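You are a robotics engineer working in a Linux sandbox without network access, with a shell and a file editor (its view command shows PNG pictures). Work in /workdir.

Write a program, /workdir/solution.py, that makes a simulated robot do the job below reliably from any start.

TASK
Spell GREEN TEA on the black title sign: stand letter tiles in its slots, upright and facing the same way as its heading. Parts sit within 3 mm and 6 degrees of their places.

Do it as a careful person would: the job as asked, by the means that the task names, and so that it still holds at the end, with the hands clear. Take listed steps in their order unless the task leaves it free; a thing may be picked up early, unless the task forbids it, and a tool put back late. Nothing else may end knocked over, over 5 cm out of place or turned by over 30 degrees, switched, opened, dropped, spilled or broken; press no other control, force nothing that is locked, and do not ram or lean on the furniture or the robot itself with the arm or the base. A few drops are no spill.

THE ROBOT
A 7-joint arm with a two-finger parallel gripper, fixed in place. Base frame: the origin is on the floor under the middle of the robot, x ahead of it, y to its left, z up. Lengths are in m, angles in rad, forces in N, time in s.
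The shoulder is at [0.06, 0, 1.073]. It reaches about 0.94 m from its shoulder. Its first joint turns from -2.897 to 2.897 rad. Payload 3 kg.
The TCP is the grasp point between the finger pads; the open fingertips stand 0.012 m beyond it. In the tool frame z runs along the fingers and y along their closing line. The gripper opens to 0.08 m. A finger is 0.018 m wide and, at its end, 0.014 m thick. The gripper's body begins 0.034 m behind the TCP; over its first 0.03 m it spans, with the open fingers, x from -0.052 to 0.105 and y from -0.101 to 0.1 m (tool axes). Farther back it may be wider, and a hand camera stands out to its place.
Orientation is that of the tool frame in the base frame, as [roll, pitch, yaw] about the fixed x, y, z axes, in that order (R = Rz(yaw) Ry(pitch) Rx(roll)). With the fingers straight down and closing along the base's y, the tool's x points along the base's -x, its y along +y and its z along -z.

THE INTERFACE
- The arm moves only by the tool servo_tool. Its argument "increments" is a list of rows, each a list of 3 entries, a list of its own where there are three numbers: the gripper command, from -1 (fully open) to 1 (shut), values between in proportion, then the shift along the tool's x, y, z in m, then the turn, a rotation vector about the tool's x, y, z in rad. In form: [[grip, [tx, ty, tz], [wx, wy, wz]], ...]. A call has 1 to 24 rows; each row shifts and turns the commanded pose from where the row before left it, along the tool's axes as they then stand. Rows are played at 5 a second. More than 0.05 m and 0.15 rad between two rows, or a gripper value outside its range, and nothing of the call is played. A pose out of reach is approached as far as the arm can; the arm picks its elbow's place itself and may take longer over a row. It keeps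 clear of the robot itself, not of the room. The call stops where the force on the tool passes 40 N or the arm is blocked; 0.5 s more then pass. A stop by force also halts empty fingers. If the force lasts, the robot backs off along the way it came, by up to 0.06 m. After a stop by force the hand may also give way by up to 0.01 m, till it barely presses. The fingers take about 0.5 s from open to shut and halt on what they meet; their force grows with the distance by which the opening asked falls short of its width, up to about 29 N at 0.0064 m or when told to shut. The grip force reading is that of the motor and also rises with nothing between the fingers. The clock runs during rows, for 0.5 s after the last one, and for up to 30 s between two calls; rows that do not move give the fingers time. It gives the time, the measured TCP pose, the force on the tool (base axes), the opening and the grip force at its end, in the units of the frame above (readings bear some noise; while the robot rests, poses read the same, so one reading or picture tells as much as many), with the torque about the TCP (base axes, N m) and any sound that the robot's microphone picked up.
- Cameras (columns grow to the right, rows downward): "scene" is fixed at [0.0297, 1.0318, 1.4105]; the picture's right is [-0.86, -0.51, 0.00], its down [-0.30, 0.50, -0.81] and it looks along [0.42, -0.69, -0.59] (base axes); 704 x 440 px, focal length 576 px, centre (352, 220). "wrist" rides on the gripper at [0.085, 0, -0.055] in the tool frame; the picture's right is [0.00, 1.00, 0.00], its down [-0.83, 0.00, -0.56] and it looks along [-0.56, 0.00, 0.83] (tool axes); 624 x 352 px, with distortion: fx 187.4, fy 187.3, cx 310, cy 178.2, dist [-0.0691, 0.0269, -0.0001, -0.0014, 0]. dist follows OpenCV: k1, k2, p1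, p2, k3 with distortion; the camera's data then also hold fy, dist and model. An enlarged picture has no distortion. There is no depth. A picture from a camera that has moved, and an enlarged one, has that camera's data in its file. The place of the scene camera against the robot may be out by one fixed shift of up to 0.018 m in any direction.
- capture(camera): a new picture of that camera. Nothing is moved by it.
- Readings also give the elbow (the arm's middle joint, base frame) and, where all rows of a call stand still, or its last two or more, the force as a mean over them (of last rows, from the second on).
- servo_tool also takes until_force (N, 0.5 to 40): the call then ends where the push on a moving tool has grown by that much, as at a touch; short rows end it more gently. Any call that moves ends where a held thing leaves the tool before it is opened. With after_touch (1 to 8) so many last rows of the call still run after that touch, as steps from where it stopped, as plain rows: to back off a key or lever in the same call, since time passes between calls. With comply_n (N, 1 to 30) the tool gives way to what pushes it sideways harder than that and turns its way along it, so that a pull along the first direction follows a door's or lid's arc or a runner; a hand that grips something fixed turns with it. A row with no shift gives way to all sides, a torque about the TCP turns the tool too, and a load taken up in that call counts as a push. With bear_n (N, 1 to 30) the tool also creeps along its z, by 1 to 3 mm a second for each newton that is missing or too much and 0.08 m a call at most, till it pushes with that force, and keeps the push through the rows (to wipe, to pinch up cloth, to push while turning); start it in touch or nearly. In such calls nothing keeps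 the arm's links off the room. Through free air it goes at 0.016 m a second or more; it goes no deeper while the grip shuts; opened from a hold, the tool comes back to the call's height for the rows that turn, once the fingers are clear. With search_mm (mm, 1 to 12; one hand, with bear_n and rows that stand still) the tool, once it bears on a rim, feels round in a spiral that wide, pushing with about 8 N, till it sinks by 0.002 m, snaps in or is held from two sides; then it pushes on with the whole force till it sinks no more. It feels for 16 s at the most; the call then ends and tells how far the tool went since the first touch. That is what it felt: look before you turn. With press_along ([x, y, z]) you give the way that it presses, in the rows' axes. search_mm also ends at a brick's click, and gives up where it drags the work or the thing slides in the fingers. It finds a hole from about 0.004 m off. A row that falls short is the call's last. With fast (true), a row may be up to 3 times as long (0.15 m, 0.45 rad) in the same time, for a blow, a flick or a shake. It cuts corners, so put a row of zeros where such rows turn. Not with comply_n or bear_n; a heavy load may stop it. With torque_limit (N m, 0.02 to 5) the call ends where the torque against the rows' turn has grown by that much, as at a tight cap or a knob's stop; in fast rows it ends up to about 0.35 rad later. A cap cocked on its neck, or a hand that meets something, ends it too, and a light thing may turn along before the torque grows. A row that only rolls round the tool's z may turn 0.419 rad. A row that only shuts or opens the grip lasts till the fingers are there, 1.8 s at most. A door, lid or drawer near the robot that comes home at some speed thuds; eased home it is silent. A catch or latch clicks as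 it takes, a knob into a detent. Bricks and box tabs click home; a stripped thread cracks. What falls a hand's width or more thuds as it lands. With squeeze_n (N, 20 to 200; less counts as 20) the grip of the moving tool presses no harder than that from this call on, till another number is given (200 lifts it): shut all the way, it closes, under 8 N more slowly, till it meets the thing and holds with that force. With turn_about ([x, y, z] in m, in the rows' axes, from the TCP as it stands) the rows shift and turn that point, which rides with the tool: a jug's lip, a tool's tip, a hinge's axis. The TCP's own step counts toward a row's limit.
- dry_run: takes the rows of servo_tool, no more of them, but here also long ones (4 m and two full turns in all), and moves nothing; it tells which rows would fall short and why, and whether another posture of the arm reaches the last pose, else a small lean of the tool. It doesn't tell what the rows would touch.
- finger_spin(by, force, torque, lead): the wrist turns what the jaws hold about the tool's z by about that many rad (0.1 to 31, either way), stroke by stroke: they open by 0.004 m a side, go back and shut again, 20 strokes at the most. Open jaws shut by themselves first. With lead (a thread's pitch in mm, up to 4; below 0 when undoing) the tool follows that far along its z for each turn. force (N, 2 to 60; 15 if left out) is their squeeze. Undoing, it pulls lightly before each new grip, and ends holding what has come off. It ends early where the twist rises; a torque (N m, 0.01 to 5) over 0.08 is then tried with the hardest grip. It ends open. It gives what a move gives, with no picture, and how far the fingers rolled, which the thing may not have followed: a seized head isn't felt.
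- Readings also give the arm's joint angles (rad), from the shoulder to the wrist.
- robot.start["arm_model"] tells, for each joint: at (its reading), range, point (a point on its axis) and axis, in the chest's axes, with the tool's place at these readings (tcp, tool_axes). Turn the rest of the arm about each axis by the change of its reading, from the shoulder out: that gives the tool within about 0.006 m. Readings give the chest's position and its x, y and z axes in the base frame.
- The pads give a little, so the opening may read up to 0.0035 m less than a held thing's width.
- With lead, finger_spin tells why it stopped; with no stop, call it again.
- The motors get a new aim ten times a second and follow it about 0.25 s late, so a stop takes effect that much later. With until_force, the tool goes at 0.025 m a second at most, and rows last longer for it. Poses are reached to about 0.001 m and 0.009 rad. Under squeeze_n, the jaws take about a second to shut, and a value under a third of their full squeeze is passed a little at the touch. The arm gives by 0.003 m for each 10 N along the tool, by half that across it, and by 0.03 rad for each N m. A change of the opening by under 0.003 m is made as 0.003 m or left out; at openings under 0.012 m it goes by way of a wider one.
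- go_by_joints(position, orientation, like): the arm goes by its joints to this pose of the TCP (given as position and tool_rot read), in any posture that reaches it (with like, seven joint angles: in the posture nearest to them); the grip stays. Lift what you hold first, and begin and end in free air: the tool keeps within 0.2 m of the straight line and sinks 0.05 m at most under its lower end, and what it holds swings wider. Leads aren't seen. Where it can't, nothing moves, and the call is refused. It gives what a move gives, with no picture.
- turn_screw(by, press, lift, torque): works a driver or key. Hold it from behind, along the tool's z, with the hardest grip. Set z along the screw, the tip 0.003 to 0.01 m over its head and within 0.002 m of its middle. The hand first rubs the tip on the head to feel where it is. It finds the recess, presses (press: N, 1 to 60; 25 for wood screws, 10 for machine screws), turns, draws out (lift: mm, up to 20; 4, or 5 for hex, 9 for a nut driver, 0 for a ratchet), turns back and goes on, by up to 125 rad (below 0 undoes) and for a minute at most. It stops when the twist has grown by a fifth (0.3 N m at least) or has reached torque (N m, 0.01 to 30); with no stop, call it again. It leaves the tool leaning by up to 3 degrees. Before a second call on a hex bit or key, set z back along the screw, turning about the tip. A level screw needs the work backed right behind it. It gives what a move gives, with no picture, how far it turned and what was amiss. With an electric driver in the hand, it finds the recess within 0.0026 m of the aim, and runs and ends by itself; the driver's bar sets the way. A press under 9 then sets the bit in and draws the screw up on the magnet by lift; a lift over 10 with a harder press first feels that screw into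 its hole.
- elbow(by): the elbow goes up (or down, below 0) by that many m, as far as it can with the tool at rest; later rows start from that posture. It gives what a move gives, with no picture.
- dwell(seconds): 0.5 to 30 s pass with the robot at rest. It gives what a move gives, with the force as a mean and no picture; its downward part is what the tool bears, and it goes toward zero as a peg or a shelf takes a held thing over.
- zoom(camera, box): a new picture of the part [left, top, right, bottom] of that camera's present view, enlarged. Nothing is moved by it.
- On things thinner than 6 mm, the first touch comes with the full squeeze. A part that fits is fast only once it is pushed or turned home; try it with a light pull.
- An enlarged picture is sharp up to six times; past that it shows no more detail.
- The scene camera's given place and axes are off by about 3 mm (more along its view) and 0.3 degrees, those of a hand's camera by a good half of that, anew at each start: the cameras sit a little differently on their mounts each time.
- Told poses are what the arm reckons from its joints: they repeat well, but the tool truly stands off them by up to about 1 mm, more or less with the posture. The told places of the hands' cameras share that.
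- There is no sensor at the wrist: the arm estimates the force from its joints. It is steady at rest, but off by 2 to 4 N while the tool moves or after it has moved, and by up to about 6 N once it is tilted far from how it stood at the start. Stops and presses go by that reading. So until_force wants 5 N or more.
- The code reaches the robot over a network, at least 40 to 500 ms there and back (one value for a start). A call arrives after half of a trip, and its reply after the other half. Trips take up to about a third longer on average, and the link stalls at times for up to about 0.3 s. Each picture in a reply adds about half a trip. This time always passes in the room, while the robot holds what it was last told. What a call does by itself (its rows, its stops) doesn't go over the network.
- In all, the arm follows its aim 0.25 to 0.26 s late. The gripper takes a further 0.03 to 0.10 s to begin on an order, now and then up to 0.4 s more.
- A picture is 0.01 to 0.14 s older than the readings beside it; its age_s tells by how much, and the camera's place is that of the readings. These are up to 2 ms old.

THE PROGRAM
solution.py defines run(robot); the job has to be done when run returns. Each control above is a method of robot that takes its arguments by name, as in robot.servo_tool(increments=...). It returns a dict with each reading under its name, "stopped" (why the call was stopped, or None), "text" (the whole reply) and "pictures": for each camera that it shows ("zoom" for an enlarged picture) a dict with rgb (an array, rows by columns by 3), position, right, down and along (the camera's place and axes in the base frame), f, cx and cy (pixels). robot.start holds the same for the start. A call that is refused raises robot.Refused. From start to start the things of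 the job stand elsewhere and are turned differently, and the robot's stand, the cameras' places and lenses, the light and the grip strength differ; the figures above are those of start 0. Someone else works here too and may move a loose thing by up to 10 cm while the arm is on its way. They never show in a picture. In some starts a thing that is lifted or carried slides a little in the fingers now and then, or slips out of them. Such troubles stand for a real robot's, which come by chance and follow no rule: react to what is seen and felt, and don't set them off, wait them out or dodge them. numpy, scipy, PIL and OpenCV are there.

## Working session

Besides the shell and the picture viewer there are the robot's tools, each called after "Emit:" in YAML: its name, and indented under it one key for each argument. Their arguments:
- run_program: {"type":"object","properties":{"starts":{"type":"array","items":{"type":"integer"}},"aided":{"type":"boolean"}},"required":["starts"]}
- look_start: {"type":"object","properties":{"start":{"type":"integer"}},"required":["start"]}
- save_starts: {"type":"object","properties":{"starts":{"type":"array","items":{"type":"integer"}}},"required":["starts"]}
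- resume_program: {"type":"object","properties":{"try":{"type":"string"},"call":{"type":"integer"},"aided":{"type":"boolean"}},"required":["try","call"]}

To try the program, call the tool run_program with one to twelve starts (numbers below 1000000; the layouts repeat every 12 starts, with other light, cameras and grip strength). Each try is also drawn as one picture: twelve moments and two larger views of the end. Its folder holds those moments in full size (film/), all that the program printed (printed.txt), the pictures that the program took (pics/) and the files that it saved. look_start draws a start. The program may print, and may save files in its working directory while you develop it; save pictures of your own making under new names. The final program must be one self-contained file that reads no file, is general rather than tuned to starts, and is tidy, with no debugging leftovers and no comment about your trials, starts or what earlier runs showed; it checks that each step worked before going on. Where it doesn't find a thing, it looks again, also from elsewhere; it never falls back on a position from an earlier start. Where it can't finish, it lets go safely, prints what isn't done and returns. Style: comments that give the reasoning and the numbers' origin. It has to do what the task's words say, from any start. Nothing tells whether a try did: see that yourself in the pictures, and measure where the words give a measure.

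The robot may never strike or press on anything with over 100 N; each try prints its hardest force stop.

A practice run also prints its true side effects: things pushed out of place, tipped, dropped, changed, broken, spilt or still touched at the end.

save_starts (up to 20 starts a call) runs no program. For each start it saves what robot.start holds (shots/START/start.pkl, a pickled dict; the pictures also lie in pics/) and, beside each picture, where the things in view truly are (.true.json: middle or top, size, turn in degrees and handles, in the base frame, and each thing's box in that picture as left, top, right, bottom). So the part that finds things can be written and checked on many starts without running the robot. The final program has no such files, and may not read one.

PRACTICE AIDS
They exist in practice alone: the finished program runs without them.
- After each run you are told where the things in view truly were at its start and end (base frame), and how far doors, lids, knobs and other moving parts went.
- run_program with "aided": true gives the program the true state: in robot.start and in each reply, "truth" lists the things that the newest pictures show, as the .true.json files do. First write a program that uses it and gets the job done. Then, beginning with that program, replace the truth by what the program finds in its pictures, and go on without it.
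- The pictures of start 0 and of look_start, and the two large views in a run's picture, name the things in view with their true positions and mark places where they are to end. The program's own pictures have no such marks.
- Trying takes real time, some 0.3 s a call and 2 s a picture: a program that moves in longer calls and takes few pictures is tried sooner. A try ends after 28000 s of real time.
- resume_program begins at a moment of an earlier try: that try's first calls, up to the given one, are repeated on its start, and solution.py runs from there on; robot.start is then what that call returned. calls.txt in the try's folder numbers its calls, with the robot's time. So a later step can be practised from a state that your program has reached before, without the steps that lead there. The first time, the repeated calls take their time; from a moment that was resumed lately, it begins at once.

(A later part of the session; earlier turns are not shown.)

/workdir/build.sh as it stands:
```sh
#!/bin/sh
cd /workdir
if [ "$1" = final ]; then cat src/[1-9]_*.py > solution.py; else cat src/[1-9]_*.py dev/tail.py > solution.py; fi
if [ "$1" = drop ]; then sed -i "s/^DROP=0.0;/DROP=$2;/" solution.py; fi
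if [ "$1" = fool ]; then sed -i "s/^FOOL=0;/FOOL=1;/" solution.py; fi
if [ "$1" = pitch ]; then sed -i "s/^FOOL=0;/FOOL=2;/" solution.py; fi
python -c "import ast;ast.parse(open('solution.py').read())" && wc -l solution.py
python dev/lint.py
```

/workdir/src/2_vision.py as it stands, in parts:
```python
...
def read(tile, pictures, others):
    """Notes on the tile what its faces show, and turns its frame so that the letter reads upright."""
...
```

```bash
cd /workdir && python - <<'E'
import re
src=open('/tmp/j.py').read()
D='''D={
84:("586 528 -79","589 529 -78","G 557 682 -78;R 566 641 -78;E 575 600 -78;E 582 559 -78;N 592 518 -78;T 604 457 -78;E 612 416 -79;A 621 376 -78"),
85:("576 485 98","577 485 98","G 600 330 98;R 594 372 98;E 561 599 98;E 582 455 98;N 576 497 98;T 567 558 99;E 588 414 99;A 554 641 98"),
86:("711 447 -122","708 447 -121","G 788 582 -121;R 766 546 -121;E 745 510 -121;E 723 474 -120;N 702 438 -122;T 670 385 -121;E 648 349 -121;A 627 313 -121"),
87:("554 555 77","556 555 77","G 522 402 77;R 530 443 77;E 582 667 78;E 549 525 77;N 559 566 77;T 572 626 78;E 540 484 77;A 591 708 78"),
88:("602 549 -74","603 550 -74","G 559 701 -74;R 571 660 -74;E 583 620 -73;E 595 580 -74;N 606 539 -74;T 624 480 -74;E 635 440 -74;A 646 399 -74"),
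89:("521 442 44","523 441 44","G 411 332 44;R 440 361 44;E 470 390 44;E 605 520 44;N 532 448 44;T 575 491 44;E 501 419 44;A 636 549 44"),
90:("509 467 -34","509 467 -34","G 379 556 -35;R 414 532 -34;E 604 403 -34;E 449 509 -34;N 518 462 -34;T 569 426 -35;E 483 485 -35;A 638 379 -34"),
91:("504 535 -159","506 531 -160","G 653 586 -160;R 613 571 -160;E 574 556 -160;E 535 542 -160;N 495 527 -160;T 438 505 -160;E 398 490 -160;A 358 476 -160"),
92:("637 481 -179","636 484 -179","G 793 486 -179;R 752 486 -179;E 710 485 -179;E 667 485 -179;N 625 484 -179;T 564 483 -179;E 521 482 -179;A 479 481 -179"),
93:("476 627 53","476 627 53","G 381 502 53;R 407 535 53;E 457 603 53;E 432 569 53;N 483 636 53;T 520 685 54;E 546 719 53;A 571 752 53"),
94:("532 484 -142","531 484 -142","G 655 580 -142;R 622 555 -142;E 589 529 -142;E 555 503 -142;N 522 478 -143;T 473 440 -142;E 439 414 -142;A 406 389 -142"),
95:("609 467 -88","611 469 -89","G 607 625 -88;R 608 584 -88;E 610 541 -89;E 615 353 -89;N 612 457 -88;T 613 396 -89;E 611 499 -89;A 616 311 -88")}
'''
exec(src[:src.index('D={')]+D+src[src.index('for s,'):])
E
ls runs/033_start95; grep -n -i -E "stop|force" runs/033_start95/calls.txt | grep -v -i until_force | head -20; head -5 runs/033_start95/calls.txt
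```

```text
84 GREENTEA worst 1.2 mm 1 deg | sign 3.2 mm 1 deg from its start
85 GREENTEA worst 1.5 mm 1 deg | sign 1.0 mm 0 deg from its start
86 GREENTEA worst 1.3 mm 1 deg | sign 3.0 mm 1 deg from its start
87 GREENTEA worst 1.3 mm 1 deg | sign 2.0 mm 0 deg from its start
88 GREENTEA worst 0.9 mm 1 deg | sign 1.4 mm 0 deg from its start
89 GREENTEA worst 1.3 mm 0 deg | sign 2.2 mm 0 deg from its start
90 GREENTEA worst 1.3 mm 1 deg | sign 0.0 mm 0 deg from its start
91 GREENTEA worst 1.7 mm 0 deg | sign 4.5 mm 1 deg from its start
92 GREENTEA worst 1.0 mm 0 deg | sign 3.2 mm 0 deg from its start
93 GREENTEA worst 0.8 mm 1 deg | sign 0.0 mm 0 deg from its start
94 GREENTEA worst 2.1 mm 1 deg | sign 1.0 mm 0 deg from its start
95 GREENTEA worst 2.5 mm 1 deg | sign 2.8 mm 1 deg from its start
calls.txt
film
film.png
pics
printed.txt
solution.py
1 4.0 s servo_tool
2 4.5 s zoom
3 7.1 s servo_tool
4 7.5 s zoom
5 10.1 s servo_tool
```

View /workdir/runs/033_start95/film.png

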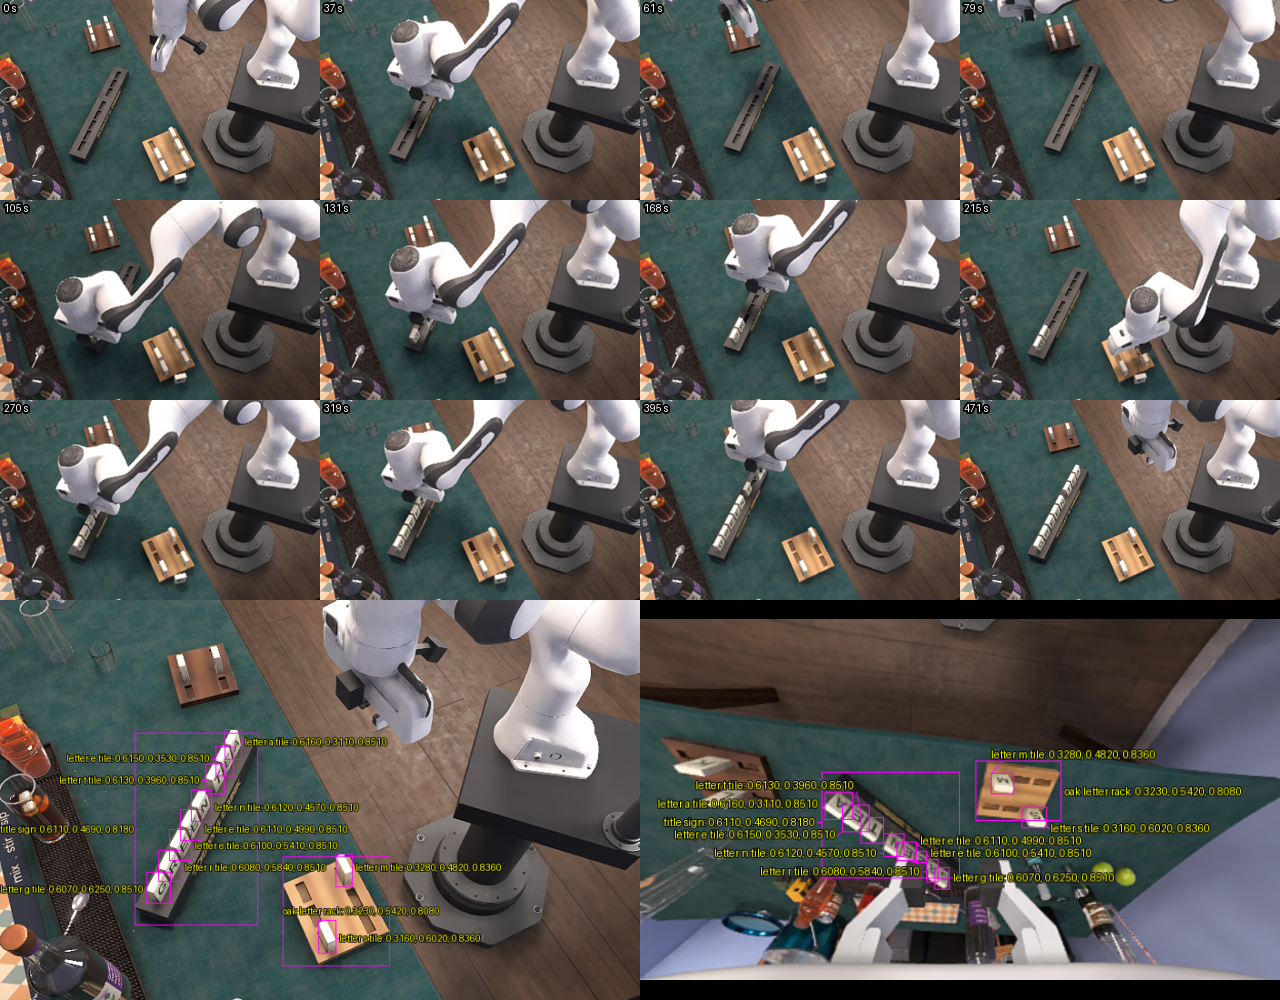

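```bash
cd /workdir && cat src/3_arm.py; cat dev/tail.py | head -120; cat runs/033_start95/printed.txt
```

```text
# ---------------------------------------------------------------- the arm

SHOULDER = np.array([0.06, 0.0, 1.073])
# From the arm model: the lengths from joint to joint, how far the forearm's axis points
# below that line, and how far the wrist's middle lies behind the TCP and beside the tool's axis.
UPPER_ARM, FOREARM, FOREARM_DIP = 0.3265, 0.3925, 0.212
WRIST_BEHIND, WRIST_BESIDE = 0.207, 0.088
# The last joint's range; it reads zero where the tool's x points at the robot.
ROLL_LOW, ROLL_HIGH = -3.648, 2.077
FULL_OPENING = 0.08
FINGERTIP = 0.012       # beyond the TCP


class Surprise(Exception):
    """A step did not go as planned, so what is known of the counter may be out of date."""


def azimuth(point):
    return np.arctan2(point[1] - SHOULDER[1], point[0] - SHOULDER[0])


def radius(point):
    return np.linalg.norm((point - SHOULDER)[:2])


def hanging(position, heading, tilt=(0, 0, 0)):
    """A tool that points down with its x along the heading, then tilted by a rotation vector."""
    return frame(position) @ turn(*tilt) @ turn(z=heading) @ turn(x=np.pi)


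def outward_tilt(bearing, angle):
    """The tilt that swings the fingers away from the robot."""
    return angle * np.array([np.sin(bearing), -np.cos(bearing), 0])


def nearest_turn(angle, to):
    return (angle - to + np.pi) % (2 * np.pi) + to - np.pi


def wrist_of(tool):
    """The wrist's middle with the elbow up, and its three joints' angles: swing, bend and roll."""
    axis = tool[:3, 2]
    behind = tool[:3, 3] - WRIST_BEHIND * axis - SHOULDER
    forearm = unit(behind * (1, 1, 0))
    for _ in range(4):
        middle = behind - WRIST_BESIDE * unit(forearm - (forearm @ axis) * axis)
        length, ahead = np.linalg.norm(middle), unit(middle * (1, 1, 0))
        cosine = np.clip((length ** 2 + FOREARM ** 2 - UPPER_ARM ** 2) / (2 * length * FOREARM), -1, 1)
        pitch = np.arcsin(middle[2] / length) - np.arccos(cosine) - FOREARM_DIP
        forearm = np.cos(pitch) * ahead + np.sin(pitch) * UP
    swing = np.arctan2(axis @ (ahead[1], -ahead[0], 0), axis @ (np.sin(pitch) * ahead - np.cos(pitch) * UP))
    x, y, z = forearm @ tool[:3, :3]
    roll = nearest_turn(np.arctan2(y, -x), (ROLL_LOW + ROLL_HIGH) / 2)
    return SHOULDER + middle, swing, np.arctan2(np.hypot(x, y), z), roll


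def tilt_and_roll(tool):
    """The tool's tilt from hanging, and what the last joint reads once that tilt is taken out."""
    axis = np.cross(-UP, tool[:3, 2])
    tilt = unit(axis) * np.arctan2(np.linalg.norm(axis), -tool[2, 2])
    roll = azimuth(tool[:3, 3]) + np.pi - yaw_of(turn(*-tilt) @ tool)
    return tilt, nearest_turn(roll, wrist_of(tool)[3])


def spare_reach(tool):
    x, y, z = apply(inverse(tool), SHOULDER)
    return UPPER_ARM + FOREARM - np.hypot(z + WRIST_BEHIND, np.hypot(x, y) - WRIST_BESIDE)


def spare_roll(tool):
    """How far the last joint is from its stops, or the wrist from flipping over, as it does when nearly straight."""
    _, swing, bend, roll = wrist_of(tool)
    return min(roll - ROLL_LOW, ROLL_HIGH - roll, 2 * (bend - 0.4), 2.0 - abs(swing))


def reachable(tool):
    """Swinging the elbow aside adds a little to the last joint's range, but not at full stretch."""
    reach = spare_reach(tool)
    return reach > 0.003 and spare_roll(tool) > (-0.1 if reach > 0.04 else 0.1)


def within_reach(tool):
    """The pose, drawn towards the robot if it is near the end of the arm's reach."""
    inward = frame(0.005 * unit((SHOULDER - tool[:3, 3]) * (1, 1, 0)))
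    while spare_reach(tool) < 0.008 and radius(tool[:3, 3]) > 0.3:
        tool = inward @ tool
    return tool


def path(start, goal, step, angle):
    """Poses on the straight way to the goal. The tool turns the way round that the last joint allows."""
    ends = []
    for tool in (start, goal):
        tilt, roll = tilt_and_roll(tool)
        ends.append(np.concatenate([tool[:3, 3], [azimuth(tool[:3, 3]) + np.pi - roll], tilt]))
    way = ends[1] - ends[0]
    count = int(max(np.linalg.norm(way[:3]) / step, (abs(way[3]) + np.linalg.norm(way[4:])) / angle)) + 1
    return [hanging(v[:3], v[3], v[4:]) for v in np.linspace(ends[0], ends[1], count + 1)[1:]]


def spanning(tool, low, high):
    low, high = np.array(low), np.array(high)
    return Box(tool @ frame((low + high) / 2), np.abs(high - low) / 2)


def fingers(tool, opening, stroke=0.0):
    """Each finger's tip as the data give it, and its thicker shank as the wrist camera shows it.

    With a stroke, they take up all the room that they sweep in opening by that much.
    """
    boxes = []
    for side in (-1, 1):
        shut, opened = side * opening / 2, side * (opening + stroke) / 2
        boxes.append(spanning(tool, (-0.009, shut, -0.007), (0.009, opened + side * 0.014, FINGERTIP)))
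        boxes.append(spanning(tool, (-0.011, shut, -0.034), (0.011, opened + side * 0.026, -0.007)))
    return boxes


def hand_body(tool):
    """The gripper's housing, the camera's mount across it, and the wrist's two parts, with 2 mm to spare.

    The outer sizes are given; the scene camera shows how little of that span is filled.
    """
    return [spanning(tool, (-0.027, -0.103, -0.15), (0.027, 0.103, -0.032)),
            spanning(tool, (-0.054, -0.018, -0.1), (0.107, 0.018, -0.042)),
            spanning(tool, (-0.052, -0.052, -0.29), (0.052, 0.052, -0.09)),
            Box(frame(wrist_of(tool)[0]), np.full(3, 0.065))]


class Arm:
    """Moves the tool between poses and takes pictures with the camera on it."""

    def __init__(self, robot):
        self.robot, self.command = robot, -1.0
        self.held = None            # the frame, in the tool's, of the tile that it holds
        self.note(robot.start)
        self.aim = self.pose        # rows count from the commanded pose, not from the measured one
        data = robot.start["pictures"]["wrist"]
        self.mount = inverse(self.pose) @ camera_frame(data)
        self.lens = np.array([[data["f"], 0, data["cx"]], [0, data["fy"], data["cy"]], [0, 0, 1]])
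        self.distortion, self.size = np.array(data["dist"], float), np.array(data["rgb"].shape[1::-1])

    def note(self, reply):
        self.pose = frame(reply["position"], Rotation.from_euler("xyz", reply["tool_rot"]).as_matrix())
        self.opening, self.joints = reply["grip_width"], reply["joint angles"]
        return reply

    def rows(self, goals, step, angle):
        poses = [self.aim]
        for goal in goals:
            poses += path(poses[-1], goal, step, angle)
        steps = [inverse(a) @ b for a, b in zip(poses, poses[1:])]
        return [[self.command, s[:3, 3].tolist(), rotation_vector(s).tolist()] for s in steps]

    def still(self):
        return [[self.command, [0, 0, 0], [0, 0, 0]]]

    def can_reach(self, *goals):
        rows = self.rows(goals, 0.3, 0.7)
        return len(rows) > 24 or "short" not in self.robot.dry_run(increments=rows)["text"]

    def attempt(self, *goals, step=0.04, angle=0.13, touch=None):
        """Goes through the goals and tells whether it got to the last; with touch, that force ends the move."""
        rows = self.rows(goals, step, angle) + self.still()
        guard = {"until_force": touch} if touch else {}
        for first in range(0, len(rows), 24):
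            stopped = self.note(self.robot.servo_tool(increments=rows[first:first + 24], **guard))["stopped"]
            if stopped:
                break
        # Friction in the joints leaves the tool up to 1.5 mm and 0.01 rad off its aim.
        distance, turned = apart(self.pose, goals[-1])
        arrived = not stopped and distance < 0.008 and turned < 0.05
        self.aim = goals[-1] if arrived and distance < 0.002 and turned < 0.015 else self.pose
        self.check_hold()
        return arrived

    def check_hold(self):
        if self.held is not None and self.opening < TILE_HALF[1]:
            self.held = None
            raise Surprise("the tile slipped out of the fingers")

    def bear_down(self, force, search):
        """Bears straight down with this force and tells how far it sank. A search feels round for a way in."""
        down, height, how = -self.aim[2, :3], self.pose[2, 3], {"search_mm": 3} if search else {}
        # The rows give it the time to sink; a search takes its own time.
        rows = (3 if search else 8) * self.still()
        self.note(self.robot.servo_tool(increments=rows, bear_n=force, press_along=down.tolist(), **how))
        self.aim = self.pose
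        self.check_hold()
        return height - self.pose[2, 3]

    def move(self, *goals, **how):
        if not self.attempt(*goals, **how):
            raise Surprise("the arm was stopped on its way")

    def raise_elbow(self):
        """The arm lets its elbow stray sideways a little with every turn; the third joint shows by how much."""
        if abs(self.joints[2]) > 0.4:
            self.note(self.robot.elbow(by=0.2))

    def grip(self, opening):
        self.command = float(np.clip(1 - 2 * opening / FULL_OPENING, -1, 1))
        self.note(self.robot.servo_tool(increments=self.still()))

    def pixels(self, tool, points):
        """Where the points lie in the camera's whole picture when the tool stands so."""
        seen = apply(inverse(tool @ self.mount), points)
        seen[:, 2] = np.maximum(seen[:, 2], 0.45 * np.hypot(seen[:, 0], seen[:, 1]) + 1e-6)
        return cv2.projectPoints(seen, np.zeros(3), np.zeros(3), self.lens, self.distortion)[0][:, 0]

    def sees(self, tool, points):
        """Whether the points lie in the picture, above the fingers, which begin at row 225."""
        pixels = self.pixels(tool, points)
        return (pixels > (20, 3)).all() and (pixels < (self.size[0] - 20, 222)).all()

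    def picture(self, box):
        """An enlarged picture of that box of pixels, with the hand and what it holds masked."""
        box = np.clip(np.reshape(box, (2, 2)), 0, self.size).astype(int).ravel().tolist()
        picture = Picture(self.robot.zoom(camera="wrist", box=box)["pictures"]["zoom"])
        tool = self.tool_in(picture)
        masked = fingers(tool, self.opening) + [spanning(tool, (-0.033, -0.101, -0.05), (0.033, 0.101, -0.034))]
        for part in masked + ([] if self.held is None else [Tile(tool @ self.held)]):
            picture.open &= ~picture.silhouette(part.corners(0.003))
        return picture

    def picture_of(self, points):
        pixels = self.pixels(self.pose, points)
        return self.picture([pixels.min(0), pixels.max(0)])

    def tool_in(self, picture):
        return picture.camera @ inverse(self.mount)


# ================= development only
import pickle as _pk, time as _tm, traceback as _tb
_LOG=[]; _F=None; _T0=[0.0]
def _say(*a): _F.write('%6.1f '%_T0[0]+' '.join(str(x) for x in a)+'\n'); _F.flush()
def _p(f): return '(%.4f %.4f %.4f yaw %.1f tilt %.1f)'%(*f[:3,3],np.degrees(yaw_of(f)),np.degrees(np.arccos(min(1,abs(f[2,2])))))
def _d(x):
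    if isinstance(x,Tile): return 'Tile[%s %s up %s rim %.3f sc %.2f]'%('%s %.2f'%(x.letter,x.match),_p(x.pose),np.round(x.pose[2,:3],2),x.rim,x.score)
    if isinstance(x,Grip): return 'Grip[c %.2f %s open %.3f sp %.3f roll %.2f]'%(x.cost,_p(x.tool),x.opening,spare_reach(x.tool),tilt_and_roll(x.tool)[1])
    if isinstance(x,np.ndarray) and x.shape==(4,4): return _p(x)
    if isinstance(x,(list,np.ndarray)) and len(x)>4: return '[%d]'%len(x)
    if isinstance(x,(list,tuple)): return '['+' '.join(_d(y) for y in x)+']'
    if isinstance(x,float): return '%.4f'%x
    return 'Pic' if isinstance(x,Picture) else str(x)
def _note(rep,kw):
    extra=[l for l in rep['text'].split('\n') if l.split(':')[0] not in ('clock','position','tool_rot','force','wrist_torque','grip_width','gripper_force','joint angles','elbow',"joints allow a turn about the tool's z of",'chest position','chest axes') and not l.startswith('stop')]
    return 'NOTE '+' | '.join(extra)[:400] if extra else ''
class _Spy:
    def __init__(s,r): s.r=r; s.start=r.start; s.Refused=r.Refused; s.n=0; s.truth={}; _LOG.append(('start',None,r.start)); s.look(r.start)
    def look(s,rep):
        for t in rep.get('truth',[]) or []:
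            if 'yaw' not in t: continue
            old=s.truth.setdefault(t['name'],[])
            near=[o for o in old if np.linalg.norm(np.array(o[0])-t['centre'])<0.003 and abs((o[1]-t['yaw']+180)%360-180)<3]
            if not near:
                if old and t['centre'][2]<0.86: _say('      TRUTH',t['name'],t['centre'],t['yaw'],t.get('tilt'))
                old.append((t['centre'],t['yaw']))
    def __getattr__(s,name):
        def call(**kw):
            if name=='servo_tool' and _FALL[0] is not None and _JOB[0].arm.held is not None and 'until_force' not in kw and 'bear_n' not in kw:
                rows=kw['increments']
                for k,row in enumerate(rows[:20]):
                    _FALL[0]-=np.linalg.norm(row[1])
                    if _FALL[0]<0:
                        g=1-2*(_JOB[0].arm.opening+0.008)/0.08; z=[0,0,0]; part=_RNG[0].uniform(0.2,1)
                        half=[list(part*np.array(row[1])),list(part*np.array(row[2]))]
                        kw=dict(increments=rows[:k]+[[g,*half],[g,z,z],[g,z,z],[1,z,z]]); _FALL[0]=None; _say('! DROP on purpose')
                        s.r.servo_tool(**kw); kw=dict(increments=[[1,z,z]]); break
            rep=getattr(s.r,name)(**kw); s.n+=1; _T0[0]=rep.get('clock',_T0[0]) or _T0[0]
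            keep=dict(rep)
            if name=='zoom':
                z=dict(rep['pictures']['zoom']); z['rgb']=None; keep['pictures']={'zoom':z}
            _LOG.append((name,kw,keep)); s.look(rep)
            if 'position' in rep and name!='zoom': _say('      #%d'%s.n,len(kw['increments']) if name=='servo_tool' else name,rep['position'],'F',rep['force'],'w',rep['grip_width'],'q',np.round(rep['joint angles'],2).tolist(),(rep['stopped'] or '')[:110],_note(rep,kw))
            elif name=='dry_run': _say('      #%d dry'%s.n,rep['text'][:200].replace('\n',' '))
            else: _say('      #%d'%s.n,name,kw)
            return rep
        return call
def _wrap(cls,name,after=None):
    fn=getattr(cls,name)
    def w(self,*a,**k):
        _say('>',name,*[_d(x) for x in a])
        _LOG.append(('mark',name,dict(sign=self.scene.sign and self.scene.sign.pose,filled=set(self.scene.filled),held=self.arm.held,tiles=[dict(t.__dict__) for t in self.scene.tiles])))
        try: r=fn(self,*a,**k)
        except Surprise as e:
            _say('!',name,e); raise
        except ValueError as e:
            _say('! BUG',name,_tb.format_exc()[-700:]); raise
        if r is not None or after: _say('<',name,_d(r) if r is not None else '',after(self) if after else '')
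        return r
    setattr(cls,name,w)
for _n in 'survey look_around inspect take set_down put_aside lower_into seat check_seated bring_nearer slide_sign slide_back work_on stand_up'.split():
    if hasattr(Job,_n): _wrap(Job,_n)
_wrap(Job,'measure_sign',lambda j:_p(j.scene.sign.pose))
_wrap(Job,'locate_sign',lambda j:_p(j.scene.sign.pose)+str(j.scene.filled))
_wrap(Job,'measure_held',lambda j:'%s %s'%(np.round(1000*j.arm.held[:3,3],2),np.round(np.degrees(rotation_vector(j.arm.held@turn(*(np.pi*np.eye(3)[0 if j.arm.held[0,0]>0 else 1])))),2)))
_wrap(Job,'take_stock',lambda j:'\n'+'\n'.join('           '+_d(t) for t in j.scene.tiles))
DROP=0.0; _FALL=[None]; _JOB=[None]; _RNG=[None]
_take=Job.take
def _t(self,tile,grip):
    _JOB[0]=self; _FALL[0]=None; _take(self,tile,grip)
    if tile.moves==0 and tile.lean<0.3 and self.surveys<9 and _RNG[0].random()<DROP: _FALL[0]=_RNG[0].uniform(0.03,0.5)
Job.take=_t
FOOL=0; _SEATS=[0]; _LEFT={'seat':2,'inspect':2,'take':2,'slide_sign':1}
def _jolt(c):
    g=_RNG[0]; a=g.uniform(0,6.28); d=g.uniform(0.015,0.1)
    return frame(c+d*np.array([np.cos(a),np.sin(a),0]))@turn(z=g.uniform(-0.3,0.3))@frame(-c)
def _fool(name):
    fn=getattr(Job,name)
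    def w(self,*a):
        sc=self.scene; a=list(a)
        if FOOL==2 and name=='seat':
            _SEATS[0]+=1
            if _SEATS[0] in (1,5,8):
                way=-np.sign(SLOT_X[a[0]]) if _SEATS[0]==1 else (1 if _SEATS[0]==5 else -1)
                S=Sign(sc.sign.pose@shift(0.042*way)); _say('! FOOL pitch',a[0],way,_p(sc.sign.pose),_p(S.pose)); sc.sign=S
        if FOOL==1 and _LEFT[name] and _RNG[0].random()<0.4:
            if name in ('seat','slide_sign'):
                for _ in range(200):
                    J=_jolt(sc.sign.centre); S=Sign(J@sc.sign.pose); P=S.edge_points()
                    if sc.grid.lookup(sc.room,P).min()>0.01 and min(t.distance(P).min() for t in sc.tiles)>0.01 and sc.on_counter(S.centre) and (name!='seat' or radius(S.seat(a[0])[:3,3])<0.8):
                        _say('! FOOL',name,_p(sc.sign.pose),_p(S.pose)); sc.sign=S; _LEFT[name]-=1; break
            elif not a[0].racked or name=='inspect':
                t=a[0]; group=rack_mates(sc,t) if t.racked else [t]
                for _ in range(200):
                    J=_jolt(t.centre); c=apply(J,t.centre)
                    if radius(c)<0.79 and sc.on_counter(c) and (t.racked or sc.grid.lookup(sc.room,c)>0.03) and min(b.distance(c) for b in sc.boxes() if b not in group)>0.04:
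                        _say('! FOOL',name,_p(t.pose),_p(J@t.pose)); _LEFT[name]-=1
                        for m in group: m.pose=J@m.pose
                        if name=='take': a[1]=a[1]._replace(tool=J@a[1].tool)
                        break
        return fn(self,*a)
    setattr(Job,name,w)
for _n in _LEFT: _fool(_n)
_fit=fit
def fit(box,pictures,edges,spread,searches,slack=0.0):
    r=_fit(box,pictures,edges,spread,searches,slack)
    if slack==0: _say('   fit',type(box).__name__,'%.2f'%r)
    return r
_run=run
def run(robot):
    global _F
    _RNG[0]=np.random.default_rng(int(robot.start['pictures']['wrist']['rgb'].sum()))
    _F=open('trace.txt','w'); t=_tm.process_time()
    try: _run(_Spy(robot))
    except Exception: print(_tb.format_exc()[-1500:])
    print('clock %.0f cpu %.0f calls %d'%(_T0[0],_tm.process_time()-t,len(_LOG)))
    _pk.dump(_LOG,open('log.pkl','wb'))
GREEN TEA stands on the sign.
```

```bash
cd /workdir && awk '{printf "%s:%s:%s  ", $1,$2,substr($4,1,5)} NR%10==0{print ""}' runs/033_start95/calls.txt; echo; ls runs/033_start95/pics | head -80 | tr '\n' ' '
```

```text
1:4.0:servo  2:4.5:zoom  3:7.1:servo  4:7.5:zoom  5:10.1:servo  6:10.6:zoom  7:13.2:servo  8:13.6:zoom  9:16.1:servo  10:16.6:zoom  
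11:19.2:servo  12:19.7:zoom  13:22.2:servo  14:23.5:elbow  15:23.9:zoom  16:36.5:servo  17:36.9:zoom  18:39.3:servo  19:39.7:zoom  20:40.5:dry_r  
21:41.6:servo  22:43.8:servo  23:46.5:servo  24:48.4:servo  25:52.3:servo  26:54.7:servo  27:56.1:servo  28:57.8:servo  29:60.7:servo  30:61.2:zoom  
31:63.8:servo  32:64.2:zoom  33:66.7:servo  34:67.2:zoom  35:72.5:servo  36:72.9:zoom  37:75.5:servo  38:76.0:zoom  39:76.9:dry_r  40:78.8:servo  
41:81.2:servo  42:83.9:servo  43:85.3:servo  44:87.0:servo  45:91.6:servo  46:92.0:zoom  47:94.1:servo  48:94.6:zoom  49:95.5:zoom  50:97.9:servo  
51:100.6:servo  52:102.2:servo  53:104.9:servo  54:106.4:servo  55:108.1:servo  56:110.5:servo  57:110.8:zoom  58:113.8:servo  59:114.2:zoom  60:117.0:servo  
61:117.4:zoom  62:118.3:dry_r  63:119.4:servo  64:121.8:servo  65:124.6:servo  66:125.9:servo  67:127.8:servo  68:130.8:servo  69:131.2:zoom  70:133.6:servo  
71:134.0:zoom  72:134.8:zoom  73:137.0:servo  74:139.7:servo  75:141.2:servo  76:144.4:servo  77:146.2:servo  78:148.1:servo  79:150.4:servo  80:150.9:zoom  
81:154.4:servo  82:154.9:zoom  83:157.4:servo  84:157.9:zoom  85:160.4:servo  86:160.8:zoom  87:165.2:servo  88:165.7:zoom  89:168.0:servo  90:168.5:zoom  
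91:169.2:dry_r  92:170.8:servo  93:172.9:servo  94:175.4:servo  95:176.6:servo  96:180.4:servo  97:182.8:servo  98:184.2:servo  99:186.0:servo  100:188.9:servo  
101:189.3:zoom  102:191.9:servo  103:192.4:zoom  104:194.9:servo  105:195.4:zoom  106:200.6:servo  107:201.0:zoom  108:203.8:servo  109:204.3:zoom  110:205.2:dry_r  
111:206.6:servo  112:208.9:servo  113:211.7:servo  114:213.1:servo  115:215.0:servo  116:218.2:servo  117:218.6:zoom  118:220.7:servo  119:221.2:zoom  120:221.9:zoom  
121:224.2:servo  122:226.9:servo  123:228.4:servo  124:231.6:servo  125:233.2:servo  126:235.0:servo  127:237.3:servo  128:237.8:zoom  129:241.6:servo  130:242.1:zoom  
131:244.7:servo  132:245.1:zoom  133:245.9:dry_r  134:247.3:servo  135:249.8:servo  136:252.3:servo  137:253.9:servo  138:255.9:servo  139:259.6:servo  140:260.0:zoom  
141:262.4:servo  142:262.8:zoom  143:263.6:zoom  144:265.7:servo  145:268.5:servo  146:270.0:servo  147:273.1:servo  148:274.6:servo  149:276.4:servo  150:278.7:servo  
151:279.2:zoom  152:283.4:servo  153:283.9:zoom  154:286.7:servo  155:287.1:zoom  156:287.8:dry_r  157:289.3:servo  158:291.7:servo  159:294.2:servo  160:295.6:servo  
161:297.6:servo  162:301.6:servo  163:302.1:zoom  164:304.5:servo  165:304.9:zoom  166:305.5:zoom  167:307.7:servo  168:310.5:servo  169:312.1:servo  170:315.0:servo  
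171:316.8:servo  172:318.5:servo  173:320.9:servo  174:321.4:zoom  175:324.8:servo  176:325.2:zoom  177:328.0:servo  178:328.5:zoom  179:329.3:dry_r  180:330.6:servo  
181:333.0:servo  182:335.7:servo  183:337.1:servo  184:338.8:servo  185:342.6:servo  186:343.0:zoom  187:345.4:servo  188:345.8:zoom  189:346.5:zoom  190:348.7:servo  
191:351.4:servo  192:353.0:servo  193:355.7:servo  194:357.1:servo  195:358.8:servo  196:361.1:servo  197:361.7:zoom  198:366.9:servo  199:368.2:elbow  200:368.6:zoom  
201:371.4:servo  202:373.1:elbow  203:373.6:zoom  204:374.5:dry_r  205:375.6:servo  206:381.3:servo  207:383.3:servo  208:384.7:elbow  209:387.5:servo  210:388.9:servo  
211:390.6:servo  212:394.7:servo  213:395.1:zoom  214:397.4:servo  215:397.9:zoom  216:398.6:zoom  217:400.7:servo  218:403.5:servo  219:405.0:servo  220:407.9:servo  
221:410.1:servo  222:411.9:servo  223:414.2:servo  224:414.6:zoom  225:417.9:servo  226:419.1:elbow  227:419.5:zoom  228:422.3:servo  229:422.8:zoom  230:423.6:dry_r  
231:425.0:servo  232:427.4:servo  233:429.9:servo  234:431.2:servo  235:433.0:servo  236:436.1:servo  237:437.6:elbow  238:438.1:zoom  239:440.5:servo  240:440.9:zoom  
241:441.6:zoom  242:443.8:servo  243:446.6:servo  244:448.2:servo  245:451.4:servo  246:453.1:servo  247:454.9:servo  248:457.2:servo  249:457.7:zoom  250:460.7:servo  
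251:461.1:zoom  252:463.6:servo  253:464.1:zoom  254:466.6:servo  255:467.1:zoom  256:470.5:servo  
000_scene.json 000_scene.png 000_wrist.json 000_wrist.png 002_zoom.json 002_zoom.png 005_zoom.json 005_zoom.png 007_zoom.json 007_zoom.png 010_zoom.json 010_zoom.png 012_zoom.json 012_zoom.png 015_zoom.json 015_zoom.png 018_zoom.json 018_zoom.png 021_zoom.json 021_zoom.png 023_zoom.json 023_zoom.png 038_zoom.json 038_zoom.png 040_zoom.json 040_zoom.png 043_zoom.json 043_zoom.png 046_zoom.json 046_zoom.png 048_zoom.json 048_zoom.png 059_zoom.json 059_zoom.png 061_zoom.json 061_zoom.png 062_zoom.json 062_zoom.png 073_zoom.json 073_zoom.png 075_zoom.json 075_zoom.png 078_zoom.json 078_zoom.png 087_zoom.json 087_zoom.png 090_zoom.json 090_zoom.png 091_zoom.json 091_zoom.png 101_zoom.json 101_zoom.png 103_zoom.json 103_zoom.png 106_zoom.json 106_zoom.png 108_zoom.json 108_zoom.png 110_zoom.json 110_zoom.png 113_zoom.json 113_zoom.png 125_zoom.json 125_zoom.png 128_zoom.json 128_zoom.png 130_zoom.json 130_zoom.png 132_zoom.json 132_zoom.png 135_zoom.json 135_zoom.png 144_zoom.json 144_zoom.png 146_zoom.json 146_zoom.png 147_zoom.json 147_zoom.png 156_zoom.json 156_zoom.png 
```

```bash
cd /workdir && cmp solution.py runs/033_start95/solution.py && cp solution.py /tmp/final_033.py && cat > solution.py <<'E'
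def run(robot):
    print(robot.start["stopped"], robot.start["text"])
E
```

```text
(no output)
```

Emit:
resume_program:
  try: "033_start95"
  call: 24

```text
start 95: the program ran to its end; ended at 49 s after 0 calls; force stops 0; side effects: title sign is still touched; picture: runs/034_start95/film.png
truly, at the start (base frame, m): title sign middle [0.609, 0.467, 0.818], turned -88.0 degrees; letter g tile middle [0.84, 0.113, 0.836], turned -51.0 degrees; letter r tile middle [0.348, 0.568, 0.836], turned -45.0 degrees; letter e tile middle [0.294, 0.514, 0.836], turned -45.0 degrees; letter e tile middle [0.255, 0.613, 0.829], turned -148.0 degrees; letter n tile middle [0.781, 0.065, 0.836], turned -51.0 degrees; letter t tile middle [0.261, 0.547, 0.836], turned -45.0 degrees; letter e tile middle [0.78, 0.185, 0.836], turned -51.0 degrees; letter a tile middle [0.721, 0.137, 0.836], turned -51.0 degrees; letter m tile middle [0.327, 0.481, 0.836], turned -45.0 degrees; oak letter rack middle [0.321, 0.541, 0.808], turned -45.0 degrees; letter s tile middle [0.315, 0.601, 0.836], turned -45.0 degrees
truly, at the end (base frame, m): title sign middle [0.611, 0.468, 0.818], turned -88.0 degrees; letter g tile middle [0.84, 0.113, 0.836], turned -51.0 degrees; letter r tile middle [0.348, 0.568, 0.836], turned -45.0 degrees; letter e tile middle [0.294, 0.514, 0.836], turned -45.0 degrees; letter e tile middle [0.255, 0.613, 0.829], turned -148.0 degrees; letter n tile middle [0.781, 0.065, 0.836], turned -51.0 degrees; letter t tile middle [0.261, 0.547, 0.836], turned -45.0 degrees; letter e tile middle [0.78, 0.185, 0.836], turned -51.0 degrees; letter a tile middle [0.721, 0.137, 0.836], turned -51.0 degrees; rubber bar mat middle [0.794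, 0.637, 0.807], turned -41.0 degrees; highball glass middle [0.863, 0.58, 0.887], turned -45.0 degrees; letter m tile middle [0.327, 0.481, 0.836], turned -45.0 degrees; ice cube middle [0.872, 0.575, 0.917], turned -49.0 degrees; oak letter rack middle [0.321, 0.541, 0.808], turned -45.0 degrees; letter s tile middle [0.315, 0.601, 0.836], turned -45.0 degrees; green liqueur bottle middle [0.612, 0.803, 0.967], turned -57.0 degrees
None clock: 48.4
position: [0.6107, 0.4718, 0.8384]
tool_rot: [3.138, 0.002, -1.541]
force: [-4.6, -0.8, 7.3]
mean force: [-2.23, -0.27, 2.51]
wrist_torque: [0.08, 0.42, 0.17]
grip_width: 0.062
gripper_force: 40.8
joint angles: [0.634, 0.831, 0.096, 1.431, -0.086, 0.887, -0.848]
elbow: [0.2881, 0.177, 1.225]
joints allow a turn about the tool's z of: [3.316, -3.142]
chest position: [-0.0002, 0.0002, 1.073]
chest axes: [[1.0, 0.0, 0.0], [0.0, 1.0, -0.0001], [0.0, 0.0001, 1.0]]
```

Emit:
resume_program:
  try: "033_start95"
  call: 95

```text
start 95: the program ran to its end; ended at 177 s after 0 calls; force stops 1, the hardest at 40 N; side effects: title sign is still touched; picture: runs/035_start95/film.png
truly, at the start (base frame, m): title sign middle [0.609, 0.467, 0.818], turned -88.0 degrees; letter g tile middle [0.84, 0.113, 0.836], turned -51.0 degrees; letter r tile middle [0.348, 0.568, 0.836], turned -45.0 degrees; letter e tile middle [0.294, 0.514, 0.836], turned -45.0 degrees; letter e tile middle [0.255, 0.613, 0.829], turned -148.0 degrees; letter n tile middle [0.781, 0.065, 0.836], turned -51.0 degrees; letter t tile middle [0.261, 0.547, 0.836], turned -45.0 degrees; letter e tile middle [0.78, 0.185, 0.836], turned -51.0 degrees; letter a tile middle [0.721, 0.137, 0.836], turned -51.0 degrees; letter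 m tile middle [0.327, 0.481, 0.836], turned -45.0 degrees; oak letter rack middle [0.321, 0.541, 0.808], turned -45.0 degrees; letter s tile middle [0.315, 0.601, 0.836], turned -45.0 degrees
truly, at the end (base frame, m): title sign middle [0.577, 0.426, 0.818], turned -88.0 degrees; letter g tile middle [0.573, 0.583, 0.851], turned -88.0 degrees; letter r tile middle [0.574, 0.541, 0.851], turned -88.0 degrees; letter e tile middle [0.295, 0.515, 0.836], turned -46.0 degrees; letter e tile middle [0.255, 0.613, 0.829], turned -148.0 degrees; letter n tile middle [0.781, 0.065, 0.836], turned -51.0 degrees; letter t tile middle [0.262, 0.548, 0.836], turned -46.0 degrees; letter e tile middle [0.78, 0.185, 0.836], turned -51.0 degrees; letter a tile middle [0.721, 0.137, 0.836], turned -51.0 degrees; letter m tile middle [0.328, 0.481, 0.836], turned -46.0 degrees; oak letter rack middle [0.322, 0.542, 0.808], turned -46.0 degrees; rubber bar mat middle [0.794, 0.637, 0.807], turned -41.0 degrees; letter s tile middle [0.316, 0.602, 0.836], turned -46.0 degrees; highball glass middle [0.863, 0.58, 0.887], turned -45.0 degrees; ice cube middle [0.872, 0.575, 0.917], turned -49.0 degrees; letter l tile middle [0.81, 0.149, 0.836], turned -51.0 degrees
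stopped in row 1: the force on the tool passed its limit at 40 N (the readings are from after the stop); the commanded pose is now the measured one clock: 176.6
position: [0.5765, 0.4292, 0.8364]
tool_rot: [3.141, 0.0, -1.546]
force: [-2.1, -0.1, 2.8]
mean force: [-2.56, -0.98, 4.54]
wrist_torque: [-0.1, -0.07, 0.19]
grip_width: 0.0619
gripper_force: 40.8
joint angles: [0.695, 0.674, -0.002, 1.719, 0.0, 0.749, -0.902]
elbow: [0.2611, 0.167, 1.268]
joints allow a turn about the tool's z of: [3.491, -3.142]
chest position: [-0.0002, 0.0001, 1.073]
chest axes: [[1.0, 0.0, 0.0], [0.0, 1.0, 0.0], [0.0, 0.0, 1.0]]
stops so far: 1, the hardest at 40 N
stopped in row 1: the force on the tool passed its limit at 40 N (the readings are from after the stop); the commanded pose is now the measured one
```

```bash
cd /workdir && cat solution.py | head -5; ./build.sh final; cmp solution.py runs/033_start95/solution.py && cmp solution.py runs/033_start84/solution.py && echo "identical to the tested final build"; tail -8 solution.py
```

```text
def run(robot):
    print(robot.start["stopped"], robot.start["text"])
1786 solution.py
identical to the tested final build
        self.travel(hanging((SHOULDER[0] + 0.45 * np.cos(bearing), 0.45 * np.sin(bearing), COUNTER_Z + 0.32),
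                            bearing + np.pi))


def run(robot):
    job = Job(robot)
    job.work()
    job.leave()
```

View /workdir/runs/033_start91/film.png

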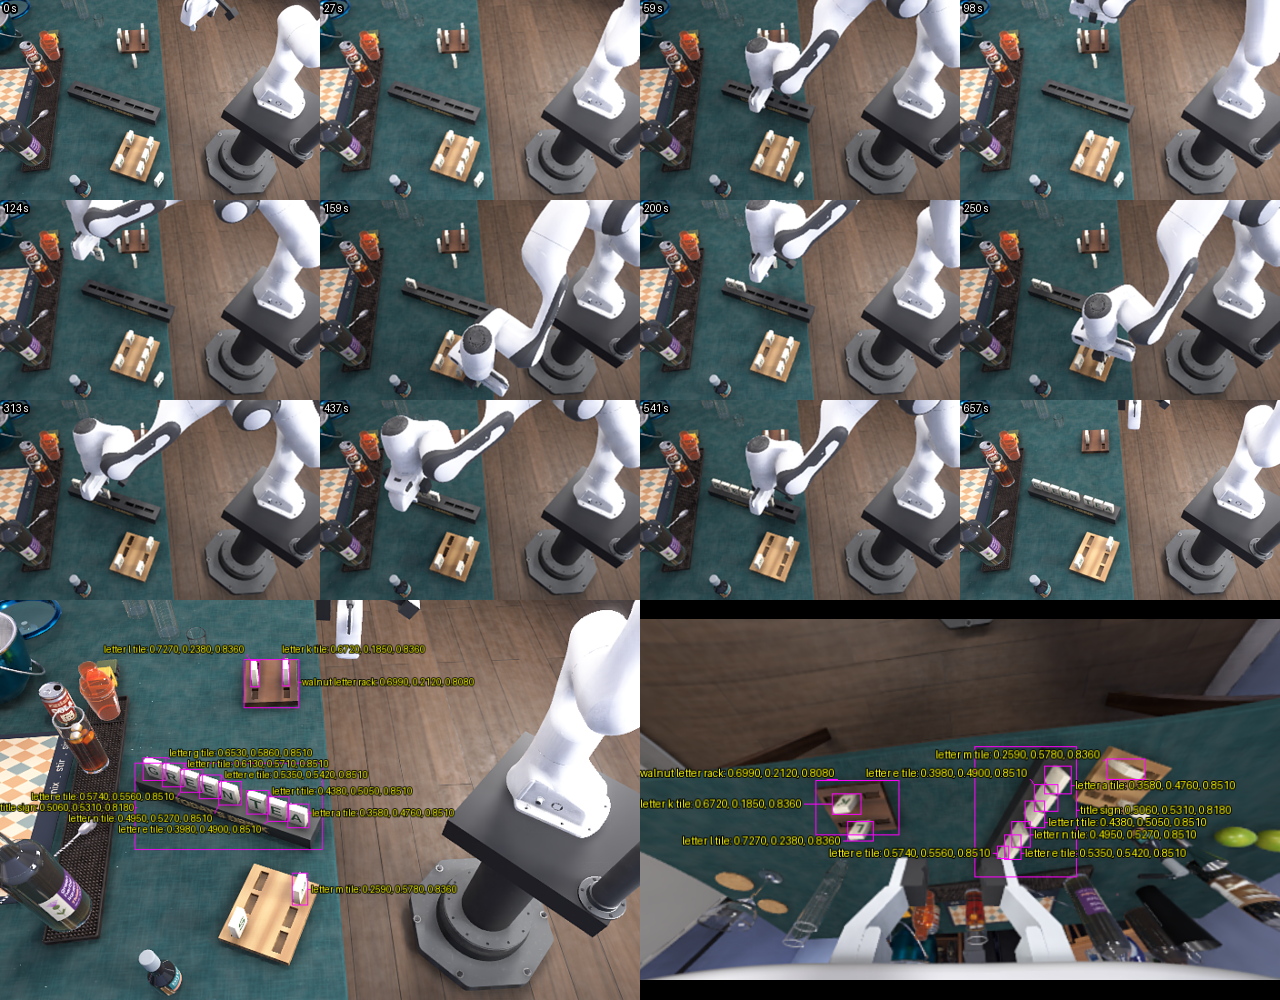

